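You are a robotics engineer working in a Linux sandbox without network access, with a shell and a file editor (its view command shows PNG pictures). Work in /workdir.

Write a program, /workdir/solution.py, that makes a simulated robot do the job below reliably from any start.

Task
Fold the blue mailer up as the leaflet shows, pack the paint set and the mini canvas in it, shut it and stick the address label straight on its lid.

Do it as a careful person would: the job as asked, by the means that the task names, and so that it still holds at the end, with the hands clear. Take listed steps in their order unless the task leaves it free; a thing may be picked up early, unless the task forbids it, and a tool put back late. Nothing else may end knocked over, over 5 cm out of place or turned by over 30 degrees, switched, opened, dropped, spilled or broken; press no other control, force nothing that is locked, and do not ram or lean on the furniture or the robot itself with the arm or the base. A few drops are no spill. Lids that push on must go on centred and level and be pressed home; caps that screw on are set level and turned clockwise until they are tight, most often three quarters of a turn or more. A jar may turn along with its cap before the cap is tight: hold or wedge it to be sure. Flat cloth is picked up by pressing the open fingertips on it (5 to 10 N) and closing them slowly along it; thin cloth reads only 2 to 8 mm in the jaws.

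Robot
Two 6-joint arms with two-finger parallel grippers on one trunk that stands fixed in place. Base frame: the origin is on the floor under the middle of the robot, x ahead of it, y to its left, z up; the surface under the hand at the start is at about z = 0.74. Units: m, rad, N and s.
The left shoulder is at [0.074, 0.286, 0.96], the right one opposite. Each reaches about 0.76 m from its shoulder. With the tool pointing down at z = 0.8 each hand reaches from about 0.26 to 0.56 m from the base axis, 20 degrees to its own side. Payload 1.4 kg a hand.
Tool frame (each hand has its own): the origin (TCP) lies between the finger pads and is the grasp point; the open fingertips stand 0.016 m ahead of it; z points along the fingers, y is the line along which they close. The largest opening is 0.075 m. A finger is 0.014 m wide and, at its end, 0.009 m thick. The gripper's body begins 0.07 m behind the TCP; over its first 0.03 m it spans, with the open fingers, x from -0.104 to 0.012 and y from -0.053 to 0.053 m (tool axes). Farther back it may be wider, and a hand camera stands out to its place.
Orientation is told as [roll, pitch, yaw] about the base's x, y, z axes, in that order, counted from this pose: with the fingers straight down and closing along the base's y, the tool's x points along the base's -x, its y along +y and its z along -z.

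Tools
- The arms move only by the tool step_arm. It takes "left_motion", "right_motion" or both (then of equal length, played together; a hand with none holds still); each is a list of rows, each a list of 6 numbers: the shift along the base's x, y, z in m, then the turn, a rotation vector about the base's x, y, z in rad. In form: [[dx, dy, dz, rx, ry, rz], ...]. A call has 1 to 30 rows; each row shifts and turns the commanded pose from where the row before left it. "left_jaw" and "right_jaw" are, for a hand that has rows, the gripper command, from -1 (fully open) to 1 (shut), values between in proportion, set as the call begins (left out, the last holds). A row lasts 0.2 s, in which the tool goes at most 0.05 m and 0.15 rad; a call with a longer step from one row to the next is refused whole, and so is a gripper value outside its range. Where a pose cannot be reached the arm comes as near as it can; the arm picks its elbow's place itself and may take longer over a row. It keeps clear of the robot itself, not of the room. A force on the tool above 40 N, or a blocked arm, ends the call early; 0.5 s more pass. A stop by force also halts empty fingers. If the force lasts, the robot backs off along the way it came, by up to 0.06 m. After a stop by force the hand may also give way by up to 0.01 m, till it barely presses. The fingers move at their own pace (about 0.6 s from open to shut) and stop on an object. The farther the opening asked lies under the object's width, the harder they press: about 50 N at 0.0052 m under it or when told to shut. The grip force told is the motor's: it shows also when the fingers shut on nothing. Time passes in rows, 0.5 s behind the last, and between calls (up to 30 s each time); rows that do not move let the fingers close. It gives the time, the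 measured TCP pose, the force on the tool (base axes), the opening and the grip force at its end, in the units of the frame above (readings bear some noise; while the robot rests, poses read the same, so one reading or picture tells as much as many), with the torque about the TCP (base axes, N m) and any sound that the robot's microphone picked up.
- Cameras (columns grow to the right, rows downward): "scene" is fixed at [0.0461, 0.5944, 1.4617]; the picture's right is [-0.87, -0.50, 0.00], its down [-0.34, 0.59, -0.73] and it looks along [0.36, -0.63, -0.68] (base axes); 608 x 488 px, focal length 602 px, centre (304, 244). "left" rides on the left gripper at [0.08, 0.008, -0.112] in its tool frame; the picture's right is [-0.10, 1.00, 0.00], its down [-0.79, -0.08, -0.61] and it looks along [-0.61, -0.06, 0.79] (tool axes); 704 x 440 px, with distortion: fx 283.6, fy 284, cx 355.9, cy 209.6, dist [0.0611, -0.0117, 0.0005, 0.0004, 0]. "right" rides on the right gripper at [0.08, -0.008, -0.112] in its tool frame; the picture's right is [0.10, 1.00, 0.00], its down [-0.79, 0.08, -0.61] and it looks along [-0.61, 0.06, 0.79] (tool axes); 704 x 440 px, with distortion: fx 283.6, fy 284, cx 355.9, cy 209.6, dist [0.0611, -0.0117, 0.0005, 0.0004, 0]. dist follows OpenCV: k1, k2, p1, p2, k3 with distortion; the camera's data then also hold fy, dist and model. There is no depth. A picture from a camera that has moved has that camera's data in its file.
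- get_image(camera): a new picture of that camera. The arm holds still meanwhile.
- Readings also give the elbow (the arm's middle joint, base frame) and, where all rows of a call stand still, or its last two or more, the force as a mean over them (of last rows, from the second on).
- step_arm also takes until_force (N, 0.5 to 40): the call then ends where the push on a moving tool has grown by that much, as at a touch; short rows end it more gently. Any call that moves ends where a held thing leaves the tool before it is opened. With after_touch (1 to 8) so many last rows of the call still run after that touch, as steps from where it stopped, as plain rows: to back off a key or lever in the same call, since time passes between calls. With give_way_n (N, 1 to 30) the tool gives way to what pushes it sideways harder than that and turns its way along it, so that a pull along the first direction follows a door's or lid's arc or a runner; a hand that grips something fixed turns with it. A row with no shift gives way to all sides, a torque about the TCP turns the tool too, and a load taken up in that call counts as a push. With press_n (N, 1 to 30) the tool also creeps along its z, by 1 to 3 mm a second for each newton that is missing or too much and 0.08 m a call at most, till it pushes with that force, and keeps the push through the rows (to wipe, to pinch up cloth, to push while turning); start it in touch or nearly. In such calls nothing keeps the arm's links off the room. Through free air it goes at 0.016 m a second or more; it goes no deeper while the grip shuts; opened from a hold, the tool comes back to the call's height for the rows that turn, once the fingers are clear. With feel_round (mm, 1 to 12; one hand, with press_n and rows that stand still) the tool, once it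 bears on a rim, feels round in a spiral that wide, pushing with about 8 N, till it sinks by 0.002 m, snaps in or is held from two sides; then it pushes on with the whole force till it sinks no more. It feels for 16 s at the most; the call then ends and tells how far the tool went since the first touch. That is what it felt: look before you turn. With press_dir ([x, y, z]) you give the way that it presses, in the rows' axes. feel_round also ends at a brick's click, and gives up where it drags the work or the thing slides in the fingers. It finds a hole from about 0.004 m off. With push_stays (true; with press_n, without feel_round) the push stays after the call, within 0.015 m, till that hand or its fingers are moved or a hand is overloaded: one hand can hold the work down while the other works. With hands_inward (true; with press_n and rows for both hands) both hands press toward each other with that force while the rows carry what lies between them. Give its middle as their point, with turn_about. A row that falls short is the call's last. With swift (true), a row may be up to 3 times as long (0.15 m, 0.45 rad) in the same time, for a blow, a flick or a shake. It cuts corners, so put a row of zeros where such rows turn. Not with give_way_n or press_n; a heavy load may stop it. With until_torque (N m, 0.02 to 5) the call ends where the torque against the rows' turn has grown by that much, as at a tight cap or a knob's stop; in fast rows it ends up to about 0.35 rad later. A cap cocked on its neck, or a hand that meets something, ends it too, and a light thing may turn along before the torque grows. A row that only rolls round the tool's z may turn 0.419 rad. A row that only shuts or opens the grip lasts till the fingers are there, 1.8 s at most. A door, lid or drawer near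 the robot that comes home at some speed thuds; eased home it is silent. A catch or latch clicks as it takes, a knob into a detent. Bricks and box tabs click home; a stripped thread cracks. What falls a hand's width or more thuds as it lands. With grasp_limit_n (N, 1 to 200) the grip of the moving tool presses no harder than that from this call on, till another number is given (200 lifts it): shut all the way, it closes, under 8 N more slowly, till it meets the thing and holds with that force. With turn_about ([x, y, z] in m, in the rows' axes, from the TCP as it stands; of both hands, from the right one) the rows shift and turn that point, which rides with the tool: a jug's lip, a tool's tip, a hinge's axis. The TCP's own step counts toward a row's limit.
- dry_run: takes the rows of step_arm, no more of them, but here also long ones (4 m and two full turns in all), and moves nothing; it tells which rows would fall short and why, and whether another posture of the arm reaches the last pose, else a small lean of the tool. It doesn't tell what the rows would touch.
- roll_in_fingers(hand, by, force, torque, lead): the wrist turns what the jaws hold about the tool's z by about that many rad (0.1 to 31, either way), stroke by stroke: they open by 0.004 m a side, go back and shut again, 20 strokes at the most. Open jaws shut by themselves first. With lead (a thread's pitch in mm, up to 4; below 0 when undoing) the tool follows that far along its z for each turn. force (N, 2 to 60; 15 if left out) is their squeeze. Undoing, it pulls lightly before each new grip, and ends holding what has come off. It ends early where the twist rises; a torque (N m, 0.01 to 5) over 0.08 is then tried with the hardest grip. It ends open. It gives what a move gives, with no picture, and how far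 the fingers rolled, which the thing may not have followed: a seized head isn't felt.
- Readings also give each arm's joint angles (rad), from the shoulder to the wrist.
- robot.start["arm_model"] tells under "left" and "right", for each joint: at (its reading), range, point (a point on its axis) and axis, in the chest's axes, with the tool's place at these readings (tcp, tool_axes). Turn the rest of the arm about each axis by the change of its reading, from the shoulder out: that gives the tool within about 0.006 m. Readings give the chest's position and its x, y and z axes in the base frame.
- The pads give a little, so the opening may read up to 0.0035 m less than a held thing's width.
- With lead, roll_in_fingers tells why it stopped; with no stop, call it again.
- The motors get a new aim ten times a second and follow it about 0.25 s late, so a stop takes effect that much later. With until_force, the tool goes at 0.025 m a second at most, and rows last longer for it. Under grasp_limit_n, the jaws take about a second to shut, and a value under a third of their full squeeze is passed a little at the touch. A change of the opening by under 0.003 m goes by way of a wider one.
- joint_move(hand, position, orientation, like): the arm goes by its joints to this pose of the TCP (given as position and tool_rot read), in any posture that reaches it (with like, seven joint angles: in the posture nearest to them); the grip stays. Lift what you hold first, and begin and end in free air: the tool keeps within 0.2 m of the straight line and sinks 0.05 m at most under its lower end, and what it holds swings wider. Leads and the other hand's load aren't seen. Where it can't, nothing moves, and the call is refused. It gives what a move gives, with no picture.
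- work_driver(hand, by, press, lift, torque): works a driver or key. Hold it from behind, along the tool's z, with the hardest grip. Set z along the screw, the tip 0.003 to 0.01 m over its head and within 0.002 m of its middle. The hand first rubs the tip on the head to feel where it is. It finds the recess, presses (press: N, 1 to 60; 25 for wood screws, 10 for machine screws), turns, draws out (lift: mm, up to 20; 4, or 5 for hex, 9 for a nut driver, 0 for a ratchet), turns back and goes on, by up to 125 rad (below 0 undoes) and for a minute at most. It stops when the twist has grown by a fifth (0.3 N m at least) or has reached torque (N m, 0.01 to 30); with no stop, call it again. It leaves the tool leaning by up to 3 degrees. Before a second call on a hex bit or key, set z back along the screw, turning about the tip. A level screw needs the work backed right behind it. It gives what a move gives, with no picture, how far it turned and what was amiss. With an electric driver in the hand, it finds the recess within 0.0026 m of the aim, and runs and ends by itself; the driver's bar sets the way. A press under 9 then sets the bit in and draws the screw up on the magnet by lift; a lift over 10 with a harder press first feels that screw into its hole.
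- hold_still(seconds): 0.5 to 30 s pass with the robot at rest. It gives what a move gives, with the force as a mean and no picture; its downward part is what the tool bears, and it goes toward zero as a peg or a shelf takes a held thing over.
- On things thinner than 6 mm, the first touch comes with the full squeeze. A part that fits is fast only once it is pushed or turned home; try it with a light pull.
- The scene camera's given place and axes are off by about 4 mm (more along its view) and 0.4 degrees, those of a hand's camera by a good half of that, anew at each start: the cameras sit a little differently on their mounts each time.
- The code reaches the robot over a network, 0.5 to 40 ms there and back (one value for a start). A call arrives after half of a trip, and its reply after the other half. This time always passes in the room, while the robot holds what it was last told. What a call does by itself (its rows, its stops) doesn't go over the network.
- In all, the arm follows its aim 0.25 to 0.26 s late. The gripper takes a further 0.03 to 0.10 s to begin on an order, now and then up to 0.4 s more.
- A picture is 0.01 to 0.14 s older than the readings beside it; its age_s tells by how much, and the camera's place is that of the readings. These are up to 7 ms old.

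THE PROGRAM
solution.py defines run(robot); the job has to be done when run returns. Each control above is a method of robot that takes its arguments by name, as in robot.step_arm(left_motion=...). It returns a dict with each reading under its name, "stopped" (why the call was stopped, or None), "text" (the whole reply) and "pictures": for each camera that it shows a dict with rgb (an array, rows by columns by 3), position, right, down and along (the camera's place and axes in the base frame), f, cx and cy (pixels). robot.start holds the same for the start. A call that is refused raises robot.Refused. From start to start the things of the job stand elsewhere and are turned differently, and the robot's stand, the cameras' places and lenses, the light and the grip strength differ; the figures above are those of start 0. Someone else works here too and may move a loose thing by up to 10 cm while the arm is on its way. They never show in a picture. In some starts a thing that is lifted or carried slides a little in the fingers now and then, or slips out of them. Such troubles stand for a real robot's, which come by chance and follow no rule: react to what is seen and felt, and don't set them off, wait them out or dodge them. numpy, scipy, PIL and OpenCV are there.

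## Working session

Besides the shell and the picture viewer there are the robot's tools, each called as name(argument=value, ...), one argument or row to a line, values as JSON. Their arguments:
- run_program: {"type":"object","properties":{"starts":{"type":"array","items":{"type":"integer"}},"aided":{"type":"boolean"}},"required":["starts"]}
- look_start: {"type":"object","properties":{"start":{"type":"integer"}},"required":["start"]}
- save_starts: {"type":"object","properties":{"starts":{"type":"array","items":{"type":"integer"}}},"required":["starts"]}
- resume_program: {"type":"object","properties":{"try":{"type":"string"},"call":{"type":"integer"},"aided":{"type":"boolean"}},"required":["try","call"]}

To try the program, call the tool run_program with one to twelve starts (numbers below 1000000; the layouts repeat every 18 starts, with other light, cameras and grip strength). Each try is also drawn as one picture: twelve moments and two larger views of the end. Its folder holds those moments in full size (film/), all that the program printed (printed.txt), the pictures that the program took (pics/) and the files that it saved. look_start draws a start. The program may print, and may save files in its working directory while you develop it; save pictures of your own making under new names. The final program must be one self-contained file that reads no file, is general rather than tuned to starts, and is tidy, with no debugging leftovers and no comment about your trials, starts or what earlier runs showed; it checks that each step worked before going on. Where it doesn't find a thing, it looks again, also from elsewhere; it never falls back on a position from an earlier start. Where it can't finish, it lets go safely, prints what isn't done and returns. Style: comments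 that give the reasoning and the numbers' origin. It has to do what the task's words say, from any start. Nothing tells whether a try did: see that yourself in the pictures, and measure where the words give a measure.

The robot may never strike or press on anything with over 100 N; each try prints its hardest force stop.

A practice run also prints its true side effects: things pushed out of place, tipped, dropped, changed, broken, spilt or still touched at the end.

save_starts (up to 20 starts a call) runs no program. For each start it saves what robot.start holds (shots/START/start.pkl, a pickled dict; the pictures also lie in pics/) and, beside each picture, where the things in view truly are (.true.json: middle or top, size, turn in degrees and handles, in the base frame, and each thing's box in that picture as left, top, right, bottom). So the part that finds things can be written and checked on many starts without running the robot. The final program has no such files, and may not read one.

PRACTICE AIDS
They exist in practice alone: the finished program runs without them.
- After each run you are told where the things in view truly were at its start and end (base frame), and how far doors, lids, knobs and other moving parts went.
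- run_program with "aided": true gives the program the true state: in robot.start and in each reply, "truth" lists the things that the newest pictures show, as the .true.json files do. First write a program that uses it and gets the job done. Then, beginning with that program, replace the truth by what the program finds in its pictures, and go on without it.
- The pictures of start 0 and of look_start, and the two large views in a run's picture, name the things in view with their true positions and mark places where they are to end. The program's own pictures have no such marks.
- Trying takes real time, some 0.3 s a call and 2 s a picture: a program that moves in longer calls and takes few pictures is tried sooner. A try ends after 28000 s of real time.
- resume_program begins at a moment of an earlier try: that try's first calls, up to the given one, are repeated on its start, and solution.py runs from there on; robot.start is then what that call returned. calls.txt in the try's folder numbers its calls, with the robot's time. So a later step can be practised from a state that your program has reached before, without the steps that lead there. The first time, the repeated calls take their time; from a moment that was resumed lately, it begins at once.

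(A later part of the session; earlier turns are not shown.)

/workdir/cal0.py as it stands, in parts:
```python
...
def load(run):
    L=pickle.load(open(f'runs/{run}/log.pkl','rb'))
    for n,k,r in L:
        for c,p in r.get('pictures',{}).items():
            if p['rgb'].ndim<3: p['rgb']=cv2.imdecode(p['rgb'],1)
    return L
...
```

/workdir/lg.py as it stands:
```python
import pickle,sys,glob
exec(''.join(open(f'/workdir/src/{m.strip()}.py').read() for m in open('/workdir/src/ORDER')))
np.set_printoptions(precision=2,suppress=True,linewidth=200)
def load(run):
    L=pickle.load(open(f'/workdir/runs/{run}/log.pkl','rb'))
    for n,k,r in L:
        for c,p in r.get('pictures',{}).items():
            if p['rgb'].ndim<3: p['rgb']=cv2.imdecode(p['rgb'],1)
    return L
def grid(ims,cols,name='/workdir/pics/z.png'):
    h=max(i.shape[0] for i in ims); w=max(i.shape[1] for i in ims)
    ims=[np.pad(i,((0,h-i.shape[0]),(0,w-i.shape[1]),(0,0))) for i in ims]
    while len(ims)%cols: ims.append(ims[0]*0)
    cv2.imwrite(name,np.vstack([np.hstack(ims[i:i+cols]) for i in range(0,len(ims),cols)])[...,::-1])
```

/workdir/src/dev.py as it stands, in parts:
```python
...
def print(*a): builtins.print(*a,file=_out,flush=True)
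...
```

```bash
cd /workdir; cat src/arm.py src/plan.py src/hand.py
```

```text
class Trouble(Exception):
    """A step that didn't work."""


class Arm:
    """One arm: its readings, its command, and the calibration that turns readings into true poses."""
    # Calibration: joint offsets, sag per N m of weight, shift and tilt of the shoulder, camera mount.
    SPREAD = np.r_[np.radians([2, 2, 2, 3, 2, 2]), np.radians([0.001, 0.06, 0.1, 0.25, 0.25, 0.5]),
                   0.015, 0.008, 0.008, np.radians([0.3, 0.7]), [0.002] * 3, np.radians([0.25] * 3)]
    USUAL = np.r_[np.zeros(6), np.radians([0, 0.02, 0.03, 0.45, 0.4, 0.5]), np.zeros(11)]
    STIFFNESS = np.array([150, 250, 120, 20, 10, 12.0])   # N m a radian, from pressing on the table

    def __init__(self, start, hand):
        self.hand = hand
        self.side = 1 if hand == "left" else -1
        self.kin = Kinematics(start, hand)
        self.fix = self.USUAL.copy()
        self.command = read_pose(start, hand)
        self.read(start)
        self.mount = inv(self.reading) @ Camera(start["pictures"][hand]).T
        self.aim = self.now()
        self.load = np.zeros((0, 4))   # balls round what the hand carries, in tool axes
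        self.usual_weight = self.weight(self.kin.posture(pose([0.38, 0.1 * self.side, 0.78], DOWN)))[1]

    def read(self, reply):
        self.reading = read_pose(reply, self.hand)
        self.q = np.array(reply[self.hand + "_joint angles"])[Kinematics.JOINTS]
        self.opening = reply[self.hand + "_opening"]
        self.squeeze = reply[self.hand + "_gripper_force"]
        self.force = np.array(reply.get(self.hand + "_mean force", reply[self.hand + "_ft_force"]))

    def weight(self, q):
        """The tool's pose by the readings and the torque of the arm's own weight at each joint."""
        T, p, a = self.kin.forward(q)
        # Rough masses: their scale is absorbed by the fitted sag.
        masses = np.array([0, 1.4, 1.0, 0.45, 0.4, 0.7])
        centres = np.array([p[0], (p[1] + p[2]) / 2, (p[2] + p[3]) / 2, p[4], p[5], apply(T, [-0.04, 0, -0.09])])
        beyond = np.cumsum(masses[::-1])[::-1]
        moment = np.cumsum((masses[:, None] * centres)[::-1], 0)[::-1] - beyond[:, None] * p
        return T, 9.81 * (moment[:, 0] * a[:, 1] - moment[:, 1] * a[:, 0])

    def correction(self, q, fix=None, weight=None):
        """The true tool pose is this times the pose that is read at q."""
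        fix = self.fix if fix is None else fix
        T, torque = self.weight(q) if weight is None else weight
        bent = self.kin.forward(q + fix[:6] + fix[6:12] * torque)[0]
        shoulder = self.kin.points[0]
        tilt = rot([fix[15], fix[16], 0])
        return pose(shoulder - tilt @ shoulder + fix[12:15], tilt) @ bent @ inv(T)

    def lens(self, fix=None):
        fix = self.fix if fix is None else fix
        return self.mount @ pose(fix[17:20], rot(fix[20:23]))

    def now(self):
        return self.correction(self.q) @ self.reading

    def solve(self, target):
        """The command and the joint angles that give a true pose."""
        q = self.kin.posture(target)
        q = self.q if np.isnan(q).any() else q
        for _ in range(3):
            command = inv(self.correction(q)) @ target
            found = self.kin.posture(command)
            q = q if np.isnan(found).any() else found
        return command, found

    def loaded(self, T, force, at=None, torque=0):
        """Where to aim so that the hand stands at T while it pushes at a point (its tips) and twists so hard."""
        q = self.solve(T)[1]
        if np.isnan(q).any():
            return T
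        free, J = self.kin.jacobian(q)
        wrench = np.r_[force, cross((tip_of(T) if at is None else at) - T[:3, 3], force) + torque]
        bent = self.kin.forward(q + J.T @ wrench / self.STIFFNESS)[0]
        return pose(T[:3, 3] + bent[:3, 3] - free[:3, 3], bent[:3, :3] @ free[:3, :3].T @ T[:3, :3])

    def reach(self, T):
        """How far true poses are from the joints' ends, at 0.1 m for a radian; the sag is taken as in a usual pose."""
        offset = self.fix[:6] + self.fix[6:12] * self.usual_weight
        return 0.1 * self.kin.margin(self.kin.posture(pose(-self.fix[12:15]) @ T) - offset)

    def room(self, T, hand=SHUT_HAND):
        return np.minimum(self.reach(T), trunk_gap(self.kin.shape(T, hand)))


class Rig:
    """Both arms, moved along lists of true poses."""

    def __init__(self, robot):
        self.robot = robot
        self.arms = {h: Arm(robot.start, h) for h in HANDS}
        self.left, self.right = self.arms["left"], self.arms["right"]
        self.reply, self.clicks = robot.start, 0

    def take(self, reply):
        self.reply = reply
        self.clicks += "click" in reply["text"]
        for arm in self.arms.values():
            arm.read(reply)
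        return reply

    def play(self, paths, jaws=None, again=0, **options):
        """Each path is a list of true poses, one a row.

        The jolt of jaws that close under load can pass for an overload; the rows are taken up again so many times.
        """
        count = max(len(p) for p in paths.values())
        paths = {arm: list(path) + [path[-1]] * (count - len(path)) for arm, path in paths.items()}
        commands = {arm: [] for arm in paths}
        for arm, path in paths.items():
            for target in path:
                command, found = arm.solve(target)
                if arm.kin.margin(found) < -0.04:
                    raise Trouble(f"the {arm.hand} hand can't reach {np.round(target[:3, 3], 3)}")
                commands[arm].append(command)
        first = 0
        while first < count:
            last = min(first + 24, count)
            ahead = {arm: commands[arm][first:last] for arm in paths}
            # After a stop the first step may be a long one.
            lead = math.ceil(max(rows_between(arm.command, ahead[arm][0], 1) for arm in paths) / 1.05)
            arguments = {arm.hand + "_jaw": jaw(w) for arm, w in (jaws or {}).items()}
            for arm in paths:
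                poses = [between(arm.command, ahead[arm][0], k / lead) for k in range(lead)] or [arm.command]
                poses += ahead[arm]
                arguments[arm.hand + "_motion"] = [
                    np.r_[B[:3, 3] - A[:3, 3], rotvec(B[:3, :3] @ A[:3, :3].T)].tolist() for A, B in zip(poses, poses[1:])]
            try:
                reply = self.take(self.robot.step_arm(**arguments, **options))
            except self.robot.Refused as refusal:
                raise Trouble(str(refusal)) from None
            for arm in paths:
                arm.command, arm.aim = commands[arm][last - 1], paths[arm][last - 1]
            stop = reply["stopped"]
            if stop:
                # A stop drops the commands of both hands to somewhere near their poses.
                for arm in self.arms.values():
                    self.anchor(arm)
                if "left the tool" not in stop:
                    debug('  stop', again, stop[:75])
                    again -= 1
                    if again < 0 or max(np.linalg.norm(arm.force) for arm in paths) > 15:
                        raise Trouble(stop)
                last = first + max(0, int(re.search(r"row (\d+)", stop)[1]) - max(lead, 1))
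            elif "out of reach" in reply["text"]:
                for arm in paths:
                    self.anchor(arm)
                raise Trouble(next(line for line in reply["text"].splitlines() if "out of reach" in line))
            first = last

    def move(self, goals, speed=0.2, jaws=None, **options):
        """Straight through each hand's list of poses; both hands keep in step."""
        goals = {a: g if isinstance(g, list) else [g] for a, g in goals.items()}
        paths = {arm: [] for arm in goals}
        last = {arm: arm.aim for arm in goals}
        for k in range(max(len(g) for g in goals.values())):
            ends = {arm: g[min(k, len(g) - 1)] for arm, g in goals.items()}
            count = max(1, math.ceil(max(rows_between(last[arm], ends[arm], speed) for arm in goals)))
            for arm in goals:
                paths[arm] += [between(last[arm], ends[arm], (i + 1) / count) for i in range(count)]
            last = ends
        self.play(paths, jaws, **options)

    def grip(self, widths, **options):
        self.play({arm: [arm.aim] * 3 for arm in widths}, widths, **options)

    def wait(self, seconds):
        parts = math.ceil(seconds / 30)
        for _ in range(parts):
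            self.take(self.robot.hold_still(seconds=seconds / parts))

    def anchor(self, arm):
        """Makes the command known again by sending the arm to where it is."""
        arm.command, arm.aim = arm.reading, arm.now()
        angles = Rotation.from_matrix(arm.command[:3, :3] @ DOWN).as_euler("xyz")
        with contextlib.suppress(self.robot.Refused):
            self.take(self.robot.joint_move(hand=arm.hand, position=arm.command[:3, 3].tolist(),
                                            orientation=angles.tolist(), like=np.insert(arm.q, 2, 0).tolist()))

    def settle(self, arm):
        """In free air the hand follows its command; if it hasn't, the robot has cut the command short unannounced."""
        if np.linalg.norm(arm.reading[:3, 3] - arm.command[:3, 3]) > 0.008:
            debug('settle', (arm.reading - arm.command)[:3, 3] * 1000)
            aim = arm.aim
            self.anchor(arm)
            self.move({arm: aim}, speed=0.1)

    def look(self, name):
        """A picture with the calibrated pose of its camera."""
        camera = Camera(self.robot.get_image(camera=name)["pictures"][name])
        if name in self.arms:
            arm = self.arms[name]
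            camera.arm, camera.q, camera.reading = arm, arm.q, arm.reading
            camera.T = arm.now() @ arm.lens()
        for arm in self.arms.values():
            parts = [placed(arm.now(), part) for part in hand_parts(arm.opening)]
            for part in parts[:3] if arm is camera.arm else parts + [arm.kin.shape(arm.now(), SHUT_HAND)[-6:]]:
                camera.hide(part)
        return camera


def jaw(width):
    return float(np.clip(1 - 2 * width / 0.075, -1, 1))


def rows_between(A, B, speed):
    """Rows from A to B; a row lasts 0.2 s and may hold 0.05 m and 0.15 rad."""
    shift = np.linalg.norm(B[:3, 3] - A[:3, 3])
    turn = np.linalg.norm(rotvec(B[:3, :3] @ A[:3, :3].T))
    return max(shift / min(0.2 * speed, 0.045), turn / min(0.135, 2 * speed))


class Room:
    """The table and how far each point above it is from the things that stand there."""
    CELL = 0.007
    CORNER = np.array([0.0, -0.77, TABLE])
    SHAPE, LEVELS = (130, 220), 80

    def __init__(self, heights, table):
        self.heights, self.table = heights, table
        layers = [self.cells() + level * self.CELL * EZ for level in range(self.LEVELS)]

        def field(distance):
            return np.dstack([np.float32(distance(points)) for points in layers])

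        plate = field(trunk_distance)
        # What else each kind of thing must keep off: a hand that works alone has the other arm parked beside it.
        # The shelf's size includes the margin that the robot keeps with its hands, which the card doesn't need.
        self.robot = {"card": plate + 0.012, "hand": plate} | {
            hand: np.minimum(plate, field(lambda p: box_distance(p, pose([0.19, -side * 0.41, 1.17]), [0.18, 0.085, 0.21])))
            for hand, side in zip(HANDS, (1, -1))}
        self.set_things([])

    @classmethod
    def unseen(cls):
        """The room before it is mapped: the table's loose things are up to 0.08 m high, leaflets stand at its back."""
        x = cls.cells()[..., 0]
        return cls(np.clip(3 * (x - 0.48), 0.08, 0.35), x > 0)

    @classmethod
    def mapped(cls, views, blank, boxes):
        """From pictures of the table with the flat blank and some known loose things on it."""
        cells = cls.cells()
        wood, free = [camera.shows("wood") for camera in views], [1 - camera.hidden for camera in views]

        def shows_table(z):
            """Whether about half of the pictures show the table behind each cell at this height."""
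            seen, in_view = (sum(table_map(camera, np.float32(image), cls.CELL, cls.CORNER[:2], cls.SHAPE, TABLE + z)
                                 for camera, image in zip(views, images)) for images in (wood, free))
            return seen > np.maximum(0.9, 0.42 * in_view)

        bare = ndimage.binary_opening(shows_table(0), np.ones((3, 3)))
        # The table is square to the robot; its front and its left end are where most of the wood stops.
        rows, columns = np.flatnonzero(bare.sum(1) > 25), np.flatnonzero(bare.sum(0) > 15)
        table = np.zeros(cls.SHAPE, bool)
        table[rows[0] + 1:, :columns[-1]] = True
        flat = apply(inv(blank), cells)
        known = bare | ~table | np.array([[cv2.pointPolygonTest(OUTLINE.astype(np.float32), p[:2], True) > -0.012
                                           for p in row] for row in flat])
        for T, half in boxes:
            known |= (np.abs(apply(inv(T), cells))[..., :2] < half[:2] + 0.012 + half[2]).all(-1)
        known = ~ndimage.binary_opening(~known, np.ones((3, 3)), border_value=1)
        # Where no table shows past a thing, it is a leaflet, which leans back by 1 in 3.
        behind = cells[..., 0] - np.maximum.accumulate(np.where(known, cells[..., 0], 0), 0)
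        heights = np.where(known, 0, np.minimum(0.01 + 3 * behind, 0.4))
        for z in np.arange(0.22, 0.01, -0.02):
            heights[~known & shows_table(z)] = z
        return cls(heights, table)

    @classmethod
    def cells(cls):
        return np.dstack([*(np.indices(cls.SHAPE) * cls.CELL + cls.CORNER[:2, None, None]), np.full(cls.SHAPE, TABLE)])

    def set_things(self, boxes):
        """Adds loose things, each a pose and its half sizes, to what stands fixed."""
        heights = self.heights.copy()
        for T, half in boxes:
            under = (np.abs(apply(inv(T), self.cells()))[..., :2] < half[:2]).all(-1)
            heights[under] = np.maximum(heights[under], T[2, 3] + half[2] - TABLE)
        free = (np.arange(self.LEVELS) + 0.5) * self.CELL > heights[..., None]
        field = np.float32((ndimage.distance_transform_edt(free) - 0.5) * self.CELL)
        self.fields = {kind: np.minimum(field, near).ravel() for kind, near in self.robot.items()}

    def index(self, points, axis):
        cell = ((points[..., axis] - self.CORNER[axis]) / self.CELL + 0.5).astype(np.int32)
        return np.clip(cell, 0, (*self.SHAPE, self.LEVELS)[axis] - 1)

    def gap(self, balls, kind="hand"):
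        flat = (self.index(balls, 0) * self.SHAPE[1] + self.index(balls, 1)) * self.LEVELS + self.index(balls, 2)
        return (self.fields[kind][flat] - balls[..., 3]).min(-1)

    def bears(self, points):
        return self.table[self.index(points, 0), self.index(points, 1)].all(-1)


# A clearance of GOOD covers what the arms' calibration and their sag leave open; under TIGHT nothing is tried.
GOOD, TIGHT = 0.014, 0.005


class Way:
    """One hand's part in a step: key poses in the mailer's frame, the first of them in free air."""

    def __init__(self, poses, shape, how, cost=0.0, presses=False, only=None, shared=slice(None)):
        self.poses, self.shape, self.how, self.cost = np.array(poses), shape, how, cost
        self.presses = presses   # on the card, so that the table must be under its last pose
        self.only = only         # the arm that it is for, if not for both
        self.shared = shared     # the poses at which the other hand is there too

    def clearance(self, arm, stations, room, alone):
        T = stations[:, None] @ self.poses
        gap = np.where((room.bears(T[:, -1:, :3, 3]) | (not self.presses)) & (self.only in (None, arm)), 1.0, -1.0)
        for k in range(len(self.poses)):
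            ok = gap > TIGHT
            gap[ok] = np.minimum(gap[ok], arm.reach(T[ok, k]))
        for k in range(len(self.poses)):
            ok = gap > TIGHT
            balls = arm.kin.shape(T[ok, k], self.shape[OUTERMOST])
            gap[ok] = np.minimum(gap[ok], room.gap(balls, arm.hand if alone else "hand"))
        return gap


class Step:
    """Something to be done to the mailer. It offers ways for the working hand and for one that holds."""
    name = ""
    support = [(0, 0)]   # places on the blank (mm) that need the table under them
    failures = ()        # the arm, the way and the station of each try that didn't work

    def ways(self, m):
        raise NotImplementedError

    def holds(self, m):
        return None

    def states(self, m):
        return [m]


class Choice:
    """The best way of doing a step, for each of many places of the mailer (stations)."""

    def __init__(self, step, bench):
        self.step, self.m, self.room, self.arms = step, bench.mailer.own(), bench.room, bench.arms
        self.ways, self.holds = step.ways(self.m), step.holds(self.m)
        self.weigh(bench.mailer.T[None])

    def weigh(self, stations):
        step, m, room, self.stations = self.step, self.m, self.room, stations
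        self.space = np.where(room.bears(placed(stations, np.pad(step.support, ((0, 0), (0, 2))) / 1000)), 1.0, -1.0)
        for state in step.states(m):
            # The card may come nearer to things than a hand may: where it lies is known better.
            self.space = np.minimum(self.space, mailer_gap(state, stations, room) + 0.008)
        self.work = self.values(self.ways, self.space > TIGHT, room, self.holds is None)
        for arm, how, T in step.failures:
            # What has failed at about this station is left as a last resort, and that arm is trusted less there.
            near = np.linalg.norm((stations - T)[:, :2] @ [[0.1, 0], [0, 0], [0, 0], [0, 1]], axis=(1, 2)) < 0.04
            share = np.where(near, np.array([[0.15 if way.how == how else 0.7] for way in self.ways] or 1), 1)
            values = self.work[self.arms.index(arm)]
            values[:] = np.minimum(values, TIGHT + share * (values - TIGHT))
        self.value = self.work.max((0, 1))
        if self.holds is not None:
            self.hold = self.values(self.holds, self.value > TIGHT, room, False)
            self.value = np.minimum(self.work.max(1), self.hold.max(1)[::-1]).max(0)

    def values(self, ways, wanted, room, alone):
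        """Clearance less cost, by arm, way and station."""
        out = np.full((2, max(1, len(ways)), len(wanted)), -1, np.float32)
        for (a, arm), (w, way) in itertools.product(enumerate(self.arms), enumerate(ways)):
            gap = np.minimum(way.clearance(arm, self.stations[wanted], room, alone), self.space[wanted])
            out[a, w, wanted] = np.minimum(gap, 2 * GOOD) - way.cost
        return out

    def best(self, k):
        """At one station: the value, the working arm and its way, the holding arm and its way."""
        best = (-1.0, None, None, None, None)
        S = self.stations[k]
        for flat in np.argsort(-self.work[..., k], None)[:12]:
            a, w = np.unravel_index(flat, self.work.shape[:2])
            value = self.work[a, w, k]
            if value <= max(best[0], TIGHT):
                break
            arm, way, other = self.arms[a], self.ways[w], self.arms[1 - a]
            if self.holds is None:
                return value, arm, way, None, None
            swept = arm.kin.shape(S @ way.poses[way.shared], way.shape).reshape(-1, 4)
            small, large = swept[swept[:, 3] < 0.01], swept[swept[:, 3] >= 0.01]
            tree = cKDTree(small[:, :3])
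            for h in np.argsort(-self.hold[1 - a, :, k])[:40]:
                if self.hold[1 - a, h, k] <= max(best[0], TIGHT):
                    break
                balls = other.kin.shape(S @ self.holds[h].poses[-1], SHUT_HAND)
                distance, nearest = tree.query(balls[:, :3])
                # The robot itself keeps its hands 0.012 m apart.
                apart = min((distance - balls[:, 3] - small[nearest, 3]).min() - 0.007, gap_between(large, balls) - 0.003)
                both = min(value, self.hold[1 - a, h, k], apart)
                if both > best[0]:
                    best = (both, arm, way, other, self.holds[h])
        return best


def mailer_gap(m, stations, room):
    """How far the mailer is from the things on the table, and from the robot, at each station."""
    gaps, rims = [], m.rims()
    for part in np.array_split(stations, len(stations) // 2000 + 1):
        gaps.append(room.gap(placed(part, rims), "card"))
    return np.concatenate(gaps)


def handles(m):
    """Holds by which the mailer can be slid about: on standing flaps and walls, or with both fingertips on the card."""
    spots = [("front", u, -84) for u in (-35, 35)] + [("tuck", 0, 232)]
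    spots += [(("inner", s), s * 188, 0) for s in (1, -1)] + [(("wing", s), s * 104, 160) for s in (1, -1)]
    spots = [(name, u, v) for name, u, v in spots if 55 < m.slope(name) < 110 and m.at(name, u, v)[2] < 0.075]
    spots += [(("outer", s), s * 125, -10) for s in (1, -1) if m.locked(s)]
    ways = []
    for (name, u, v), flip, tilt in itertools.product(spots, (1, -1), (0, -20, 20) if len(spots) < 4 else (0,)):
        # The jaws come down nearer to upright than the flap stands, and turn it that far.
        turn = np.clip(88 - m.slope(name), -8, 18)
        G, own = m.folded({name: m.angles[name] + turn}).grasping(name, u, v, flip, tilt), [name]
        if name[0] == "outer":
            G, own = shifted(G, 0.0034 * m.way(name, 0, 0, 1)), [key for key in PANELS if key[1] == name[1]]
        poses, width = [shifted(G, -0.055 * G[:3, 2]), G], 0.028 + 0.001 * abs(turn)
        if m.gap(placed(np.array(poses), hand_shape(width)), own).min() > 0.005:
            # A pull on the front wall could bend it open again while nothing holds it.
            ways.append(Way(poses, hand_shape(width), (name, width), abs(tilt) * 1e-4 + 0.002 * (name == "front")))
    if not ways:
        shut = m.slope("lid") > 170
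        for name, v in [("lid", 156)] if shut else [("floor", 0), ("lid", 156)] if m.angles["back"] < 10 else []:
            for facing in range(0, 360, 90):
                G = with_tip(m.at(name, 0, v, 0 if shut else 3), m.leaning(0, 0, facing))
                ways.append(Way([shifted(G, 0.04 * EZ), G], OPEN_HAND, (name, 0.065), presses=True))
    return ways


class Routes:
    """The stations that the mailer can be slid to, with what it takes to get there."""
    STEP = (0.015, 0.015, math.radians(7.5))
    REGRASP = 25   # as costly as so many steps

    def __init__(self, bench):
        m, room = bench.mailer.own(), bench.room
        here = np.r_[bench.mailer.T[:2, 3], yaw_of(bench.mailer.T)]
        spans = [np.arange(min(0, round((low - at) / step)), max(0, round((high - at) / step)) + 1)
                 for at, step, low, high in zip(here, self.STEP, (0.2, -0.34), (0.54, 0.22))] + [np.arange(48)]
        index = np.stack(np.meshgrid(*spans, indexing="ij"), -1)
        places = here + index.reshape(-1, 3) * self.STEP
        stations = np.array([on_table(0, 0, yaw) for yaw in places[:48, 2]])[index[..., 2].ravel()]
        stations[:, :2, 3] = places[:, :2]
        first = np.flatnonzero(~index.reshape(-1, 3).any(1))[0]
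        gap = mailer_gap(m, stations, room)
        middle = placed(stations, np.array([[0, 0.02, 0, 0], [0, 0.06, 0, 0]]))
        free = (gap >= min(0.004, gap[first])) & room.bears(middle)
        free[first] = True
        number = np.where(free, np.cumsum(free) - 1, -1).reshape(index.shape[:3])
        self.stations, self.gap, self.first, n = stations[free], gap[free], number.ravel()[first], free.sum()
        self.grasps = [(arm, way) for arm in bench.rig.arms.values() for way in handles(m)]
        # One layer of the graph for the mailer let go, and one for each grasp.
        padded = np.pad(number, ((1, 1), (1, 1), (0, 0)), constant_values=-1)
        steps = [(np.roll(padded, d, (0, 1, 2))[1:-1, 1:-1][number >= 0], np.linalg.norm(d))
                 for d in itertools.product((-1, 0, 1), repeat=3) if d > (0, 0, 0)]
        near = np.clip(1 - self.gap / 0.015, 0, 2) * 6
        edges = [(np.zeros(0, np.int32),) * 3]
        for layer, (arm, way) in enumerate(self.grasps, 1):
            reach = way.clearance(arm, self.stations, room, True)
            ok = reach > 0.01
            a = np.flatnonzero(ok)
            edges.append((np.int32(a), np.int32(a + layer * n), self.REGRASP * (0.5 + 100 * way.cost) + 0 * a))
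            for b, length in steps:
                a = np.flatnonzero(ok & (b >= 0) & ok[b])
                edges.append((np.int32(a + layer * n), np.int32(b[a] + layer * n), length * (1 + near[a] + near[b[a]])))
        a, b, cost = map(np.concatenate, zip(*edges))
        graph = sparse.csr_matrix((cost, (a, b)), shape=(n * (len(self.grasps) + 1),) * 2)
        cost, self.before = dijkstra(graph, False, self.first, True)
        self.cost = cost[:n]

    def first_stroke(self, goal):
        """The grasp and the stations of the first part of the way to a station, and whether that is all of it."""
        nodes, n = [goal], len(self.stations)
        while nodes[-1] != self.first:
            nodes.append(self.before[nodes[-1]])
        stroke = list(itertools.takewhile(lambda node: node >= n, nodes[-2::-1]))
        return self.grasps[stroke[0] // n - 1], self.stations[np.array(stroke) % n], len(stroke) == len(nodes) - 2


TIP = 0.0135   # from the TCP to where the fingertips touch


def tool(tip, along, across):
    """The tool pose that has its fingertips at tip, points along one direction and closes across another."""
    z = unit(along)
    y = unit(across - z * (np.asarray(across, float) @ z))
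    return pose(np.asarray(tip, float) - TIP * z, np.c_[np.cross(y, z), y, z])


def tip_of(T):
    return apply(T, [0, 0, TIP])


def with_tip(tip, axes):
    return pose(np.asarray(tip, float) - TIP * axes[:, 2], axes)


def hand_parts(opening):
    """Balls (x, y, z, radius) that cover each finger, the gripper's body, the wrist and the camera; tool axes."""
    # A finger is a triangle, flat on the tool's +x side and sloping away on the other: x, z and its thickness.
    edge = [(0.005, TIP - 0.002, 0.004), (-0.004, TIP - 0.002, 0.004), (-0.053, -0.039, 0.016),
            (-0.083, -0.048, 0.02), (-0.083, -0.06, 0.02), (0.005, -0.06, 0.02)]
    rim = np.vstack([np.linspace(a, b, n, endpoint=False)
                     for a, b, n in zip(edge, edge[1:] + edge[:1], (1, 7, 2, 1, 4, 7))])
    rim = np.vstack([rim, [(-0.01, -0.012, 0.009), (-0.012, -0.034, 0.014), (-0.028, -0.034, 0.014)]])
    fingers = [[(x, side * (opening / 2 + 0.002 + out * thick), z, 0.002) for x, z, thick in rim for out in (0, 1)]
               for side in (-1, 1)]
    body = [(*p, 0.007) for p in itertools.product(np.linspace(-0.086, 0, 5), np.linspace(-0.045, 0.045, 6),
                                                   (-0.068, -0.09))]
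    wrist = [(-0.046, 0, z, 0.03) for z in (-0.115, -0.14, -0.165)]
    stalk = [(x, 0, -0.128, 0.007) for x in np.arange(-0.01, 0.08, 0.015)]
    return [np.array(part) for part in fingers + [body, wrist, stalk + [(0.088, 0, -0.121, 0.017)]]]


def hand_shape(opening):
    return np.vstack(hand_parts(opening))


SHUT_HAND = hand_shape(0.0)
AJAR_HAND = hand_shape(0.03)
OPEN_HAND = hand_shape(0.075)


def outermost(hand, count):
    """Some of the balls, far apart: enough to keep a hand off large things."""
    picked = [len(hand) - 1]
    while len(picked) < count:
        picked.append(cdist(hand[:, :3], hand[picked, :3]).min(1).argmax())
    return picked


OUTERMOST = outermost(OPEN_HAND, 40)


def upper(hand, beyond):
    """The hand without its fingertips."""
    return hand[hand[:, 2] < TIP - beyond]


def placed(T, balls):
    """Balls carried to one pose or to many."""
    centres = balls[:, :3] @ np.swapaxes(T[..., :3, :3], -1, -2) + T[..., None, :3, 3]
    return np.concatenate([centres, np.broadcast_to(balls[:, 3:], centres.shape[:-1] + (1,))], -1)


def box_distance(points, T, half):
    """Distance of each point from a box; below 0 inside."""
    d = np.abs(apply(inv(T), points)) - half
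    return np.linalg.norm(np.maximum(d, 0), axis=-1) + np.minimum(d.max(-1), 0)


def gap_between(a, b):
    return (cdist(a[:, :3], b[:, :3]) - a[:, 3:] - b[:, 3]).min()


def trunk_distance(points):
    """From the shelf that the arms stand on and from their shoulders, less the margin that the robot keeps."""
    shelf = box_distance(points, pose([0.0, 0.0, 0.826]), np.array([0.166, 0.43, 0.034]))
    x, y, z = np.moveaxis(points, -1, 0)
    return np.minimum(shelf, np.sqrt((x - 0.06) ** 2 + (np.abs(y) - 0.3) ** 2 + (z - np.clip(z, 0.86, 1.0)) ** 2) - 0.07)


def trunk_gap(balls):
    return (trunk_distance(balls[..., :3]) - balls[..., 3]).min(-1)


# The four long edges of the shut fingers, up to 0.04 m from their tips.
FINGER_EDGES = np.array([(x, side * (0.0072 + 0.19 * d), TIP - d) for d in np.arange(0, 0.04, 0.001)
                         for x in (0.0055, -0.007 - 0.9 * max(0, d - 0.002)) for side in (-1, 1)])
```

```bash
cd /workdir; W=170 ./f '.' 080 | awk '/^## /{p=($2 ~ /start10|start2$/)} p' | head -90
```

```text
## 080_start10
calibration 34 35 [1.48 1.41 1.99 1.31 2.56 1.46]
== mark a 71
 t 78 cpu 14
station [ 0.43 -0.12] 34 [25.5 25.06 25.5 19.06] 34.36
 look 
station [ 0.43 -0.13] 34 [25.5 25.06 25.5 19.06] 34.043
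 stop 0 stopped in row 6 (right hand):  at 40
!! stopped in row 6 (right hand):  at 40 N (the readings are from after the stop); the commanded pose is now the measured one
 look 
station [ 0.43 -0.15] 35 [25.5 25.5 25.5 19.06] 34.946
 stop 0 stopped in row 8 (right hand):  at 40
!! stopped in row 8 (right hand):  at 40 N (the readings are from after the stop); the commanded pose is now the measured one
 look 
station [ 0.42 -0.14] 28 [28. 25.06 28. 20.85] 33.214
 look 
station [ 0.42 -0.13] 28 [28. 25.06 28. 21. ] 33.532
 look 
station [ 0.43 -0.14] 35 [25.5 25.06 25.5 19.06] 34.628
 look 
station [ 0.42 -0.14] 29 [28. 25.06 28. 21. ] 36.014
 look 
station [ 0.42 -0.15] 29 [28. 25.06 28. 21. ] 36.014
 look 
Traceback (most recent call last):
 File "solution.py", line 2420, in run
 try: main(rec)
 File "solution.py", line 2532, in main
 b.do([c for c in creases() if c.flap[0]!='top']); b.do([BackWall()]); keep(b,'c')
 File "solution.py", line 1459, in do
 step, (arm, way, holder, hold) = self.arrange(steps)
 File "solution.py", line 1450, in arrange
 raise Trouble("the mailer can't be brought into place to " + steps[0].name)
<run_path>.Trouble: the mailer can't be brought into place to crease the front flap
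## 080_start2
calibration 33 34 [1.63 1.33 1.26 1.24 1.39 1.33]
== mark a 69
 t 71 cpu 12
-- crease the top flap right (22, -1) None
 look riw=19 
 look riw=30 
 look riw=34 
 look riw=36 
 look riw=40 rwt=31 
-- crease the top flap right (-22, -1) None
 look liw=19 
 stop 1 stopped in row 10 (right hand):  at 4
 look liw=32 
 stop 1 stopped in row 9 (right hand):  at 47
 look liw=34 
 stop 1 stopped in row 9 (right hand):  at 49
 look 
 look liw=38 
!! a flap doesn't stay up
 look 
station [ 0.3 -0.15] -119 [ 21. 24.3 24.3 -1000. 24.3] 36.292
 look rwt=33 
-- crease the tuck flap right (25, -1) None
 look tf=22 
 look tf=36 
 look tf=46 
 look tf=64 
-- crease the top flap right (22, -1) None
 look liw=40 lwt=37 
-- crease the front flap right (-30, 1) None
 look fw=19 
 look fw=31 
 stop 2 stopped in row 2 (right hand):  at 40
 look fw=40 
 stop 0 stopped in row 2 (right hand):  at 40
!! stopped in row 2 (right hand):  at 40 N (the readings are from after the stop); the commanded pose is now the measured one
 look 
station [ 0.43 -0.04] 151 [27.42 25.97 28. ] 42.953
 look 
-- crease the wing flap right (163.7, -1) None
 look llw=25 
 look llw=41 
 look llw=65 
 held -48.446 [-31.5 165.4 6. ] [-2. -1. 19.] 18.3 0 llw=162 
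 look llw=97 
-- crease the front flap right (30, -1) None
 look fw=64 
 stop 2 stopped in row 5 (right hand):  at 45
 stop 2 stopped in row 1 (right hand):  at 40
 held -44.421 [35.9 6.2 -2.4] [ 0. -0. 21.] 10.4 0 fw=127 
 look fw=73 
station [ 0.42 -0.1 ] 153 [21.] 26.414
 look llw=89 
-- crease the wing flap right (163.7, 1) None
 stop 2 stopped in row 2 (right hand):  at 40
```

```bash
cd /workdir; W=170 ./f '.' 080 | awk '/^## /{p=($2 ~ /start2$/)} p' | tail -n +52 | head -60; cat src/blank.py | head -40
```

```text
 look fw=73 
station [ 0.42 -0.1 ] 153 [21.] 26.414
 look llw=89 
-- crease the wing flap right (163.7, 1) None
 stop 2 stopped in row 2 (right hand):  at 40
 look rlw=18 
 look rlw=32 
 look rlw=41 
 look rlw=65 
 held -48.608 [ 38. 165.8 7.8] [-3. -3. 15.] 18.3 0 rlw=159 
 look rlw=95 
== mark b 410
 t 554 cpu 22
station [ 0.41 -0.12] -169 [21.54 22.54] 30.414
 look 
-- turn a front ear in left (0.1, 0.022, -1, -14) ((('outer', 1), 118, 0), (50, 14), 90)
 ear [-63.3 -35.4 37. ] [-1. 1. 1.] 2.0 57 lfe=134 
 look fw=67 lfe=79 
-- turn a front ear in left (40.0, 0.080, 1, -7) ((('outer', -1), -118, 0), (0, 0), 270)
 ear [ 60.5 -37.8 37. ] [-5. 4. -3.] 1.8 57 fw=66 rfe=136 
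 look rfe=80 
station [ 0.41 -0.11] 168 [11.21] 28.0
 look 
-- fold the back wall right (25, 1, -20) (('floor', 25, -18), (-21.801, 10.770), 0)
 stop 0 stopped in row 3 (right hand):  at 43
!! stopped in row 3 (right hand):  at 43 N (the readings are from after the stop); the commanded pose is now the measured one
 look rwt=32 
station [ 0.44 -0.08] 161 [11.21] 28.146
 look 
-- fold the back wall right (25, 1, 0) (('floor', 25, -18), (-21.801, 10.770), 0)
 lift [ 26.1 88.7 159.9] [3. 7. 1.] 1.8 57 bw=69 l=10 tf=5 
 regrip [ 27. 132.9 108.7] [2. 5. 6.] 2.5 57 bw=18 l=54 tf=-15 
 free 130.005 138.512 137.311 [29.4 64.8 83.5] [-1. 5. 28.] 2.5 57 bw=10 l=110 tf=-80 
 back 167.844 171.781 167.14 [25.8 11.4 80.7] [ 3. -2. 17.] 2.0 58 bw=45 tf=-88 
 look bw=22 l=60 tf=-34 
-- fold the back wall right (25, 1, -20) (('floor', 25, -18), (-21.801, 10.770), 0)
 stop 0 stopped in row 5 (right hand):  at 46
!! stopped in row 5 (right hand):  at 46 N (the readings are from after the stop); the commanded pose is now the measured one
 look bw=14 l=64 
station [ 0.42 -0.03] 162 [11.21] 27.828
 look rwt=33 
-- fold the back wall right (25, 1, 0) (('floor', 25, -18), (-21.801, 10.770), 0)
 stop 0 stopped in row 5 (right hand):  at 52
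!! stopped in row 5 (right hand):  at 52 N (the readings are from after the stop); the commanded pose is now the measured one
 look bw=9 tf=-25 
station [ 0.42 -0.02] 162 [11.21] 26.0
 look 
-- fold the back wall right (25, 1, -20) (('floor', 25, -18), (-21.801, 10.770), 0)
 stop 0 stopped in row 6 (right hand):  at 42
!! stopped in row 6 (right hand):  at 42 N (the readings are from after the stop); the commanded pose is now the measured one
 look bw=14 tf=-33 
Traceback (most recent call last):
 File "solution.py", line 2420, in run
 try: main(rec)
 File "solution.py", line 2534, in main
 whole(b)
 File "solution.py", line 2520, in whole
 b.do([BackWall()]); keep(b,'c')
 File "solution.py", line 1458, in do
 raise Trouble("it didn't work to " + step.name)


CARD = 0.003
# The right half of the blank's outline (mm): x along the floor, y towards the lid.
HALF_OUTLINE = np.array([
    (0, -98), (7, -101), (10, -108.2), (85, -108.2), (88, -105.6), (105.6, -104.4), (131, -89.8), (131, -55),
    (128, -52), (131, -50.3), (149.4, -50.3), (149.4, -46), (154, -46), (212, -43), (212, -9), (215, -7),
    (215, 7), (212, 9), (212, 43), (154, 46), (149.4, 46), (149.4, 50.3), (131, 50.3), (128, 52), (131, 55),
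    (131, 89.8), (105.6, 104.4), (88, 105.6), (85, 108.2), (79, 109.5), (90, 113.2), (103, 121.2), (116, 134.3),
    (128, 150), (128, 177.4), (79.8, 195.4), (79.4, 202.5), (73.6, 203), (73.7, 235), (71, 243), (66.3, 249.3),
    (59.6, 253.5), (52, 255.3), (0, 255.3)]) / 1000
OUTLINE = np.vstack([HALF_OUTLINE, (HALF_OUTLINE * [-1, 1])[-2:0:-1]])


def box_corners(u0, u1, v0, v1):
    return [(u0, v0), (u1, v0), (u1, v1), (u0, v1)]


def edge_points(polygon, step=0.004, shortest=0.012):
    """Points along a counter-clockwise polygon, clear of its corners, and their outward normals."""
    points, normals = [], []
    for a, b in zip(polygon, np.roll(polygon, -1, 0)):
        length = np.linalg.norm(b - a)
        if length >= shortest:
            t = (b - a) / length
            for s in np.linspace(0.003, length - 0.003, int((length - 0.006) / step) + 1):
                points.append([*(a + t * s), 0])
                normals.append([t[1], -t[0], 0])
    return np.array(points), np.array(normals)


RIM, RIM_NORMALS = edge_points(OUTLINE)


def match_rim(camera, T, blank, reach):
    """Where the flat blank's rim shows against the table, up to reach pixels from where it is expected.

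    Gives the rim's points (blank frame), the pixels found and the direction in which each was sought.
    """
    normals = RIM_NORMALS @ blank[:3, :3].T
```

```bash
cd /workdir; cat ts.py; python3 ts.py 080_start15 080_start4 2>&1 | cut -c1-1500; cat runs/*/out.txt | grep -oE "\b(fw|bw|llw|rlw|tf)=1[6-9][0-9]" | sort | uniq -c | awk '{printf "%s:%s ", $2,$1}'
```

```text
import pickle,sys
keys={'front wall':'fw','back wall':'bw','left lid wing':'lw','right lid wing':'rw'}
for run in sys.argv[1:]:
    log=pickle.load(open(f'runs/{run}/log.pkl','rb')); marks={v['n']:k for k,v in pickle.load(open(f'runs/{run}/marks.pkl','rb')).items()}; out={k:[] for k in keys.values()}; t=0; ms=[]
    for name,k,r in log:
        t=r.get('t',t)
        if r.get('n') in marks: ms.append(f"{marks[r['n']]}@{t:.0f}")
        for x in r.get('truth',[]):
            key=keys.get(x['name'][12:])
            if key and x['now']>60 and (not out[key] or abs(out[key][-1][1]-x['now'])>0.9): out[key].append((t,x['now']))
    print(run,*ms)
    for k,v in out.items(): print(' ',k,' '.join(f'{t:.0f}:{a:.0f}' for t,a in v))
080_start15 a@72 b@444 c@610 d@703 f1@794
  fw 142:65 150:64 151:76 152:88 153:86 155:89 156:85 157:90 159:130 160:90 162:67 165:112 165:121 167:130 168:138 168:142 170:145 180:149 181:138 182:122 183:106 184:89 251:88 493:84 620:88 708:84 733:82 744:81 758:82 819:83 821:76 831:82
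  bw 572:69 585:129 586:135 587:143 589:144 592:149 593:152 594:156 605:163 607:95 609:93 620:91 622:90 654:88 714:87 733:85 744:84 818:86 819:82 821:92 822:87 831:86 834:84
  lw 271:85 278:67 279:68 280:80 282:88 284:126 286:87 288:65 290:104 291:114 292:122 293:128 294:146 296:160 307:137 308:121 310:105 311:96 318:88 821:87
  rw 404:85 412:65 413:78 414:85 415:87 418:127 420:88 421:65 424:107 425:117 426:126 426:138 428:150 428:162 440:141 441:123 442:109 443:97 456:89
080_start4 a@73 b@456 c@643 d@736 f1@801 f-1@860
  fw 385:68 394:64 395:74 396:85 397:89 399:128 401:90 402:65 405:108 406:118 407:127 408:136 410:132 411:136 412:132 413:138 414:143 424:144 425:132 426:114 427:96 428:86 434:106 435:118 437:128 437:140 439:147 440:151 450:158 451:135 452:115 453:95 454:94 490:89 532:88 695:86 768:81 794:80
  bw 604:70 616:122 618:133 620:138 621:141 626:147 627:151 637:162 640:95 642:92 651:91 675:90 688:87 721:88 734:86 821:85
  lw 320:77 328:69 331:80 332:88 335:124 337:87 338:64 341:106 342:115 343:124 344:136 345:144 346:160 358:138 359:121 360:107 362:96 465:88
  rw 261:84 269:62 270:68 270:79 271:88 274:126 276:87 277:65 280:106 281:116 282:125 283:137 284:148 285:162 297:141 298:123 299:108 301:97 730:96
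bw=162:4 bw=163:2 llw=160:5 llw=161:5 llw=162:5 rlw=160:1 rlw=161:5 rlw=162:3 rlw=163:3 rlw=165:1 
```

```bash
cd /workdir; grep -il click runs/*/out.txt; for r in $(grep -il click runs/*/out.txt | tail -3); do echo "## $r"; grep -B7 -A6 -i click $r | sed 's/np.float64//g; s/  */ /g' | sed 's/ \[-*0\.[0-9]*, -*0\.[0-9]*\] -*[0-9]*\.0//' | cut -c1-150 | head -42; done; cat tab.py
```

```text
runs/066_start10/out.txt
runs/079_start10/out.txt
## runs/066_start10/out.txt
 33 [75.1 17.8 35.4] [1. 3. 1.] 32.9 1 riw=66 row=85 rwt=74 
 24 [80.2 18. 28.8] [-1. 5. 0.] 26.7 2 riw=74 row=81 rwt=82 
 end [81.7 17.4 25.7] [1. 0. 8.] 14.4 21 riw=94 row=89 rwt=76 
== mark f 165
0.003858315447562889 (np.int64(-35), (210, 45), 300)
 over [ 81.2 -35.7 70.4] [-4. -1. 2.] 0.0 44 riw=106 row=87 rwt=73 
 5 [ 76.9 -36.2 55.8] [-4. -1. 5.] 0.0 44 riw=99 rwt=82 
 10 [ 77.3 -38.3 52.3] [-7. -1. 13.] 0.0 45 riw=96 row=85 rwt=85 heard: click
Traceback (most recent call last):
 File "solution.py", line 1727, in run
 try: main(rec)
 ~~~~^^^^^
 File "solution.py", line 1800, in main
 rig.move({holder:[holder.loaded(shifted(P,-0.002*EZ),-F*EZ)]*3},speed=0.02); debug_look(b,holder,F)
## runs/079_start10/out.txt
right (-26, -1, 15)
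 over [ 82.1 -25.2 52.5] [ 2. 2. -2.] 19.0 2 riw=68 row=87 rwt=77 
 wipe 235 17.4 [ 87.1 -26.6 47. ] [2. 4. 2.] 17.1 2 riw=70 row=81 rwt=88 
 wipe 249 15.7 [ 83.7 -30.4 42.9] [ 0. -0. 2.] 18.5 2 row=84 
 wipe 258 16.0 [ 81. -32.5 28.1] [ 1. -3. 4.] 15.1 13 riw=97 row=90 rwt=73 
 wipe 262 16.2 [ 81.9 -33.2 11.6] [ 1. -2. 2.] 15.8 0 riw=101 row=86 rwt=76 
 clamp [ 82.2 -33.1 11.6] [ 0. -1. 2.] 9.1 5 riw=110 row=90 rwt=70 
 lean [ 84.9 -28.5 12.2] [-1. 1. 1.] 9.2 4 row=100 rwt=72 heard: click
 16 [ 85.4 -26.5 14.4] [-1. 4. -2.] 16.3 0 riw=102 row=87 1 
 look riw=62 row=53 rwt=53 
right (-26, -1, 15)
 over [ 81.7 -24.5 52.5] [ 1. 4. -1.] 19.1 3 lbe=2 low=2 riw=85 row=86 rwt=67 2 
 wipe 235 17.4 [ 88. -28.5 45.7] [-0. 1. 0.] 17.0 1 low=-0 riw=89 row=81 rwt=72 
 wipe 249 15.7 [ 84.7 -31. 41.2] [ 0. -1. 1.] 15.8 2 riw=97 row=85 rwt=70 
 wipe 258 16.0 [ 81.4 -32.4 29.7] [ 1. -0. 6.] 15.8 1 riw=93 row=89 rwt=77 
 wipe 262 16.2 [ 81.5 -31.7 14.2] [-0. 1. 6.] 15.9 3 riw=99 rwt=73 
 clamp [ 84.4 -31.7 13.4] [0. 0. 7.] 9.2 7 riw=108 
 lean [ 85.7 -28.9 13. ] [-1. 0. 2.] 9.3 8 riw=104 row=101 rwt=77 heard: click
 16 [ 86.2 -26.4 14.8] [-0. -3. 1.] 16.6 0 riw=101 row=86 
 look riw=64 row=54 rwt=53 
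# tab.py RUN side : exact angles and the tab's place
import pickle,sys,math
run=sys.argv[1]; side=sys.argv[2] if len(sys.argv)>2 else 'right'
L=pickle.load(open(f'runs/{run}/log.pkl','rb')); A={}; last=None; rep=L[0][2]
for name,k,r in L:
    if 'click' in r.get('text',''): print('   click at',r.get('n'))
    if 'left_opening' in r and name!='get_image': rep=r
    new=False
    for t in r.get('truth',[]):
        if 'now' in t: A[t['name'][12:]]=t['now']; new|=t['name'][12:].startswith(side) and 'wall' in t['name']
    o,t,i=[A.get(f'{side} {n}',0) for n in ('outer wall','wall top','inner wall')]
    if new and o+t+i>200 and (o,t,i)!=last:
        last=(o,t,i); a=[math.radians(x) for x in (o,o+t,o+t+i)]; ls=(58.9,6.8,60.9)
        u=88.4+sum(l*math.cos(x) for l,x in zip(ls,a)); z=1.5+sum(l*math.sin(x) for l,x in zip(ls,a))
        print(r.get('n'),round(rep['t'],1),o,t,i,'slope',round(o+t+i,1),'tab',round(u,1),round(z,1),'walls',A.get('front wall'),A.get('back wall'),A.get(side+' front ear'),A.get(side+' back ear'),[(round(rep[h+'_opening']*1000,1),round(rep[h+'_gripper_force'])) for h in ('left','right')])
```

```bash
cd /workdir; python3 tab.py 080_start15 | cut -c1-130 | head -40;  W=170 ./f '.' 080 | awk '/^## /{p=($2 ~ /start15$/)} p' | sed -n '/mark d/,$p' | head -24
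```

```text
471 747.1 90.3 54.3 58.1 slope 202.7 tab 26.4 40.8 walls 80.7 83.6 89.8 89.8 [(30.3, 2), (0.0, 37)]
474 752.8 83.7 51.6 76.9 slope 212.2 tab 38.5 32.4 walls 81.0 83.5 87.9 88.2 [(20.2, 5), (0.0, 38)]
476 753.8 84.0 53.5 75.9 slope 213.4 tab 38.7 31.1 walls 81.2 83.5 88.0 88.3 [(20.3, 3), (0.0, 38)]
477 755.1 86.2 55.0 84.3 slope 225.5 tab 44.3 21.1 walls 81.4 83.5 88.5 88.7 [(15.9, 6), (0.0, 38)]
478 756.3 86.1 58.7 79.7 slope 224.5 tab 43.4 21.5 walls 81.4 83.5 88.5 88.7 [(16.0, 5), (0.0, 37)]
479 757.6 86.6 52.1 90.5 slope 229.2 tab 47.0 18.7 walls 81.9 83.5 88.7 88.8 [(15.8, 5), (0.0, 38)]
480 759.3 87.6 54.9 95.5 slope 238.0 tab 53.2 12.8 walls 82.1 83.5 88.9 89.0 [(15.9, 5), (0.0, 38)]
481 765.9 87.2 53.7 93.1 slope 234.0 tab 50.2 15.3 walls 82.2 83.5 88.8 88.9 [(17.7, 2), (0.0, 38)]
483 766.8 88.7 60.9 101.0 slope 250.6 tab 63.6 6.4 walls 82.3 83.5 89.2 89.2 [(17.7, 1), (0.0, 38)]
484 766.8 88.7 61.0 101.2 slope 250.9 tab 63.9 6.3 walls 82.3 83.5 89.2 89.2 [(17.7, 1), (0.0, 38)]
485 768.2 90.2 64.9 114.9 slope 270.0 tab 82.0 2.4 walls 82.3 83.5 89.6 89.6 [(8.2, 39), (0.0, 38)]
487 771.2 90.2 64.8 115.0 slope 270.0 tab 82.0 2.4 walls 82.3 83.5 89.7 89.7 [(8.2, 38), (0.0, 38)]
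491 775.6 90.2 64.8 115.1 slope 270.1 tab 82.1 2.4 walls 82.3 83.5 89.7 89.7 [(8.2, 39), (0.0, 38)]
493 781.6 89.0 57.1 106.7 slope 252.8 tab 65.8 6.0 walls 82.3 83.5 89.2 89.2 [(22.4, 1), (0.0, 37)]
495 783.5 88.9 53.9 107.4 slope 250.2 tab 63.5 7.2 walls 82.3 83.4 89.2 89.2 [(22.0, 1), (0.0, 38)]
497 784.8 90.4 59.3 119.9 slope 269.6 tab 81.7 2.9 walls 82.4 83.4 89.9 89.9 [(8.9, 6), (0.0, 38)]
498 786.4 90.4 59.6 120.0 slope 270.0 tab 82.1 2.9 walls 82.4 83.4 89.9 89.9 [(7.9, 32), (0.0, 38)]
== mark d 445
 t 703 cpu 42
station [ 0.36 -0.03] 83 [25.4] 31.414
 look fw=84 
-- roll a side wall over left (26, 1, 0) (('floor', -43, 15), (160, 18), 120) {'front': 84, 'back': 87, "('wing', 1)": 89, "('wing', -1)": 88, 'tuck': 17, 'lid': -54}
 drag [135.8 26.1 47.4] [ 2. 1. -2.] 0.0 40 riw=44 row=41 rwt=50 
 push [100.8 26.9 41.2] [ 2. -1. -2.] 0.0 39 bw=85 fw=82 rbe=88 rfe=88 riw=36 row=84 rwt=34 
 look rbe=81 row=46 
 over [76. 24.8 55.8] [-1. -6. 1.] 20.2 5 rbe=88 riw=77 row=84 rwt=52 
 wipe 17.4 [81.1 25.1 51.7] [1. 3. 2.] 17.7 2 riw=93 row=87 rwt=54 
 ride [81. 26.1 38.9] [4. 5. 2.] 17.7 1 riw=101 rwt=61 
 clamp [82.8 25.4 36.5] [-0. -0. 5.] 8.2 39 riw=115 row=90 rwt=65 
 drag [83.1 26.2 35. ] [-1. -3. 19.] 8.2 38 rfe=90 
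 clamp [83.1 26.1 35.4] [-2. -3. 15.] 8.2 39 1 
 drag [83.8 29.1 33. ] [-0. -3. 27.] 8.2 39 1 
 open [84.1 28.9 20.4] [1. 0. 4.] 22.4 1 riw=107 rwt=57 
 up [85.3 27.3 86.9] [ 1. 1. -3.] 22.0 1 rwt=54 16 
 pressed [88.1 27.1 50.6] [-0. -0. 1.] 7.9 32 l=-55 rbe=90 riw=120 rwt=60 1 
 look 1 
== mark f1 502
 t 794 cpu 48
station [ 0.39 -0.03] 99 [21.95] 27.828
 look 1 
station [0.37 0.16] 90 [23.21] 223.824
```

```bash
cd /workdir; cat tr.py | head -20; python3 - <<'E'
import pickle
for run in ('080_start2','080_start5'):
    L=pickle.load(open(f'runs/{run}/log.pkl','rb')); M=pickle.load(open(f'runs/{run}/marks.pkl','rb'))
    print(run,[r['n'] for n,k,r in L if r.get('stopped') and r.get('n',0)>M['b']['n']])
E
W=170 ./f '.' 080 | awk '/^## /{p=($2 ~ /start5$/)} p' | sed -n '/mark b/,$p' | head -24
```

```text
exec(open('lg.py').read())
L=load(sys.argv[1]); a,b=int(sys.argv[2]),int(sys.argv[3])
for n,k,r in L[1:]:
    if a<=r['n']<=b:
        if n=='step_arm':
            h='left' if 'left_motion' in k else 'right'
            print(r['n'],h[0],len(k[h+'_motion']),{a:(round(b,2) if isinstance(b,float) else b) for a,b in k.items() if 'motion' not in a},np.array(r[h+'_position'])*1000,np.round(r[h+'_ft_force']),round(r[h+'_opening']*1000,1),(r['stopped'] or '')[:60])
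        else: print(r['n'],n,k)
080_start2 [460, 510, 535, 560]
080_start5 [445, 486, 537]
== mark b 385
 t 539 cpu 23
station [ 0.4 -0.06] -33 [ 24.31 -1000. ] 37.243
 look 
-- turn a front ear in right (-40.4, 0.022, 1, 0) ((('outer', -1), -118, 0), (130, 14), 90)
 ear [ 64.9 -21.3 32.5] [4. 4. 4.] 1.6 52 fw=88 rfe=135 rwt=40 
 look fw=86 rfe=80 
station [ 0.41 -0.04] -105 [22.3] 35.414
 look 
-- turn a front ear in left (-0.399, 0.080, -1, 8) ((('outer', 1), 118, 0), (0, 14), 270)
 ear [-58.6 -22.6 34.4] [-1. -2. 5.] 1.7 52 lfe=135 liw=36 lwt=27 
 look fw=84 lfe=80 
station [ 0.4 -0.01] 0 [11.21] 50.146
 look fw=88 
-- fold the back wall left (-25, -1, 20) (('floor', -25, -18), (-158.198, 10.770), 180)
 stop 0 stopped in row 3 (left hand):  at 44 
!! stopped in row 3 (left hand):  at 44 N (the readings are from after the stop); the commanded pose is now the measured one
 look 
-- fold the back wall left (-25, -1, 0) (('floor', -25, -18), (-90.0, 4.0), 180)
 lift [-28. 87.6 160.3] [0. 6. 2.] 2.0 52 bw=69 l=10 tf=4 
 regrip [-27.9 139.7 108. ] [-1. 11. 11.] 2.3 52 bw=32 l=27 tf=-0 
 free 134.758 133.067 143.317 [-31. 74.1 78.7] [ 0. 11. 29.] 8.0 52 bw=2 l=110 tf=-73 
 back 160 157.336 159.435 [-30.7 37.8 84. ] [ 1. 8. 28.] 4.5 52 bw=10 fw=86 low=2 tf=-56 3 
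 look bw=13 l=52 tf=-21 
```

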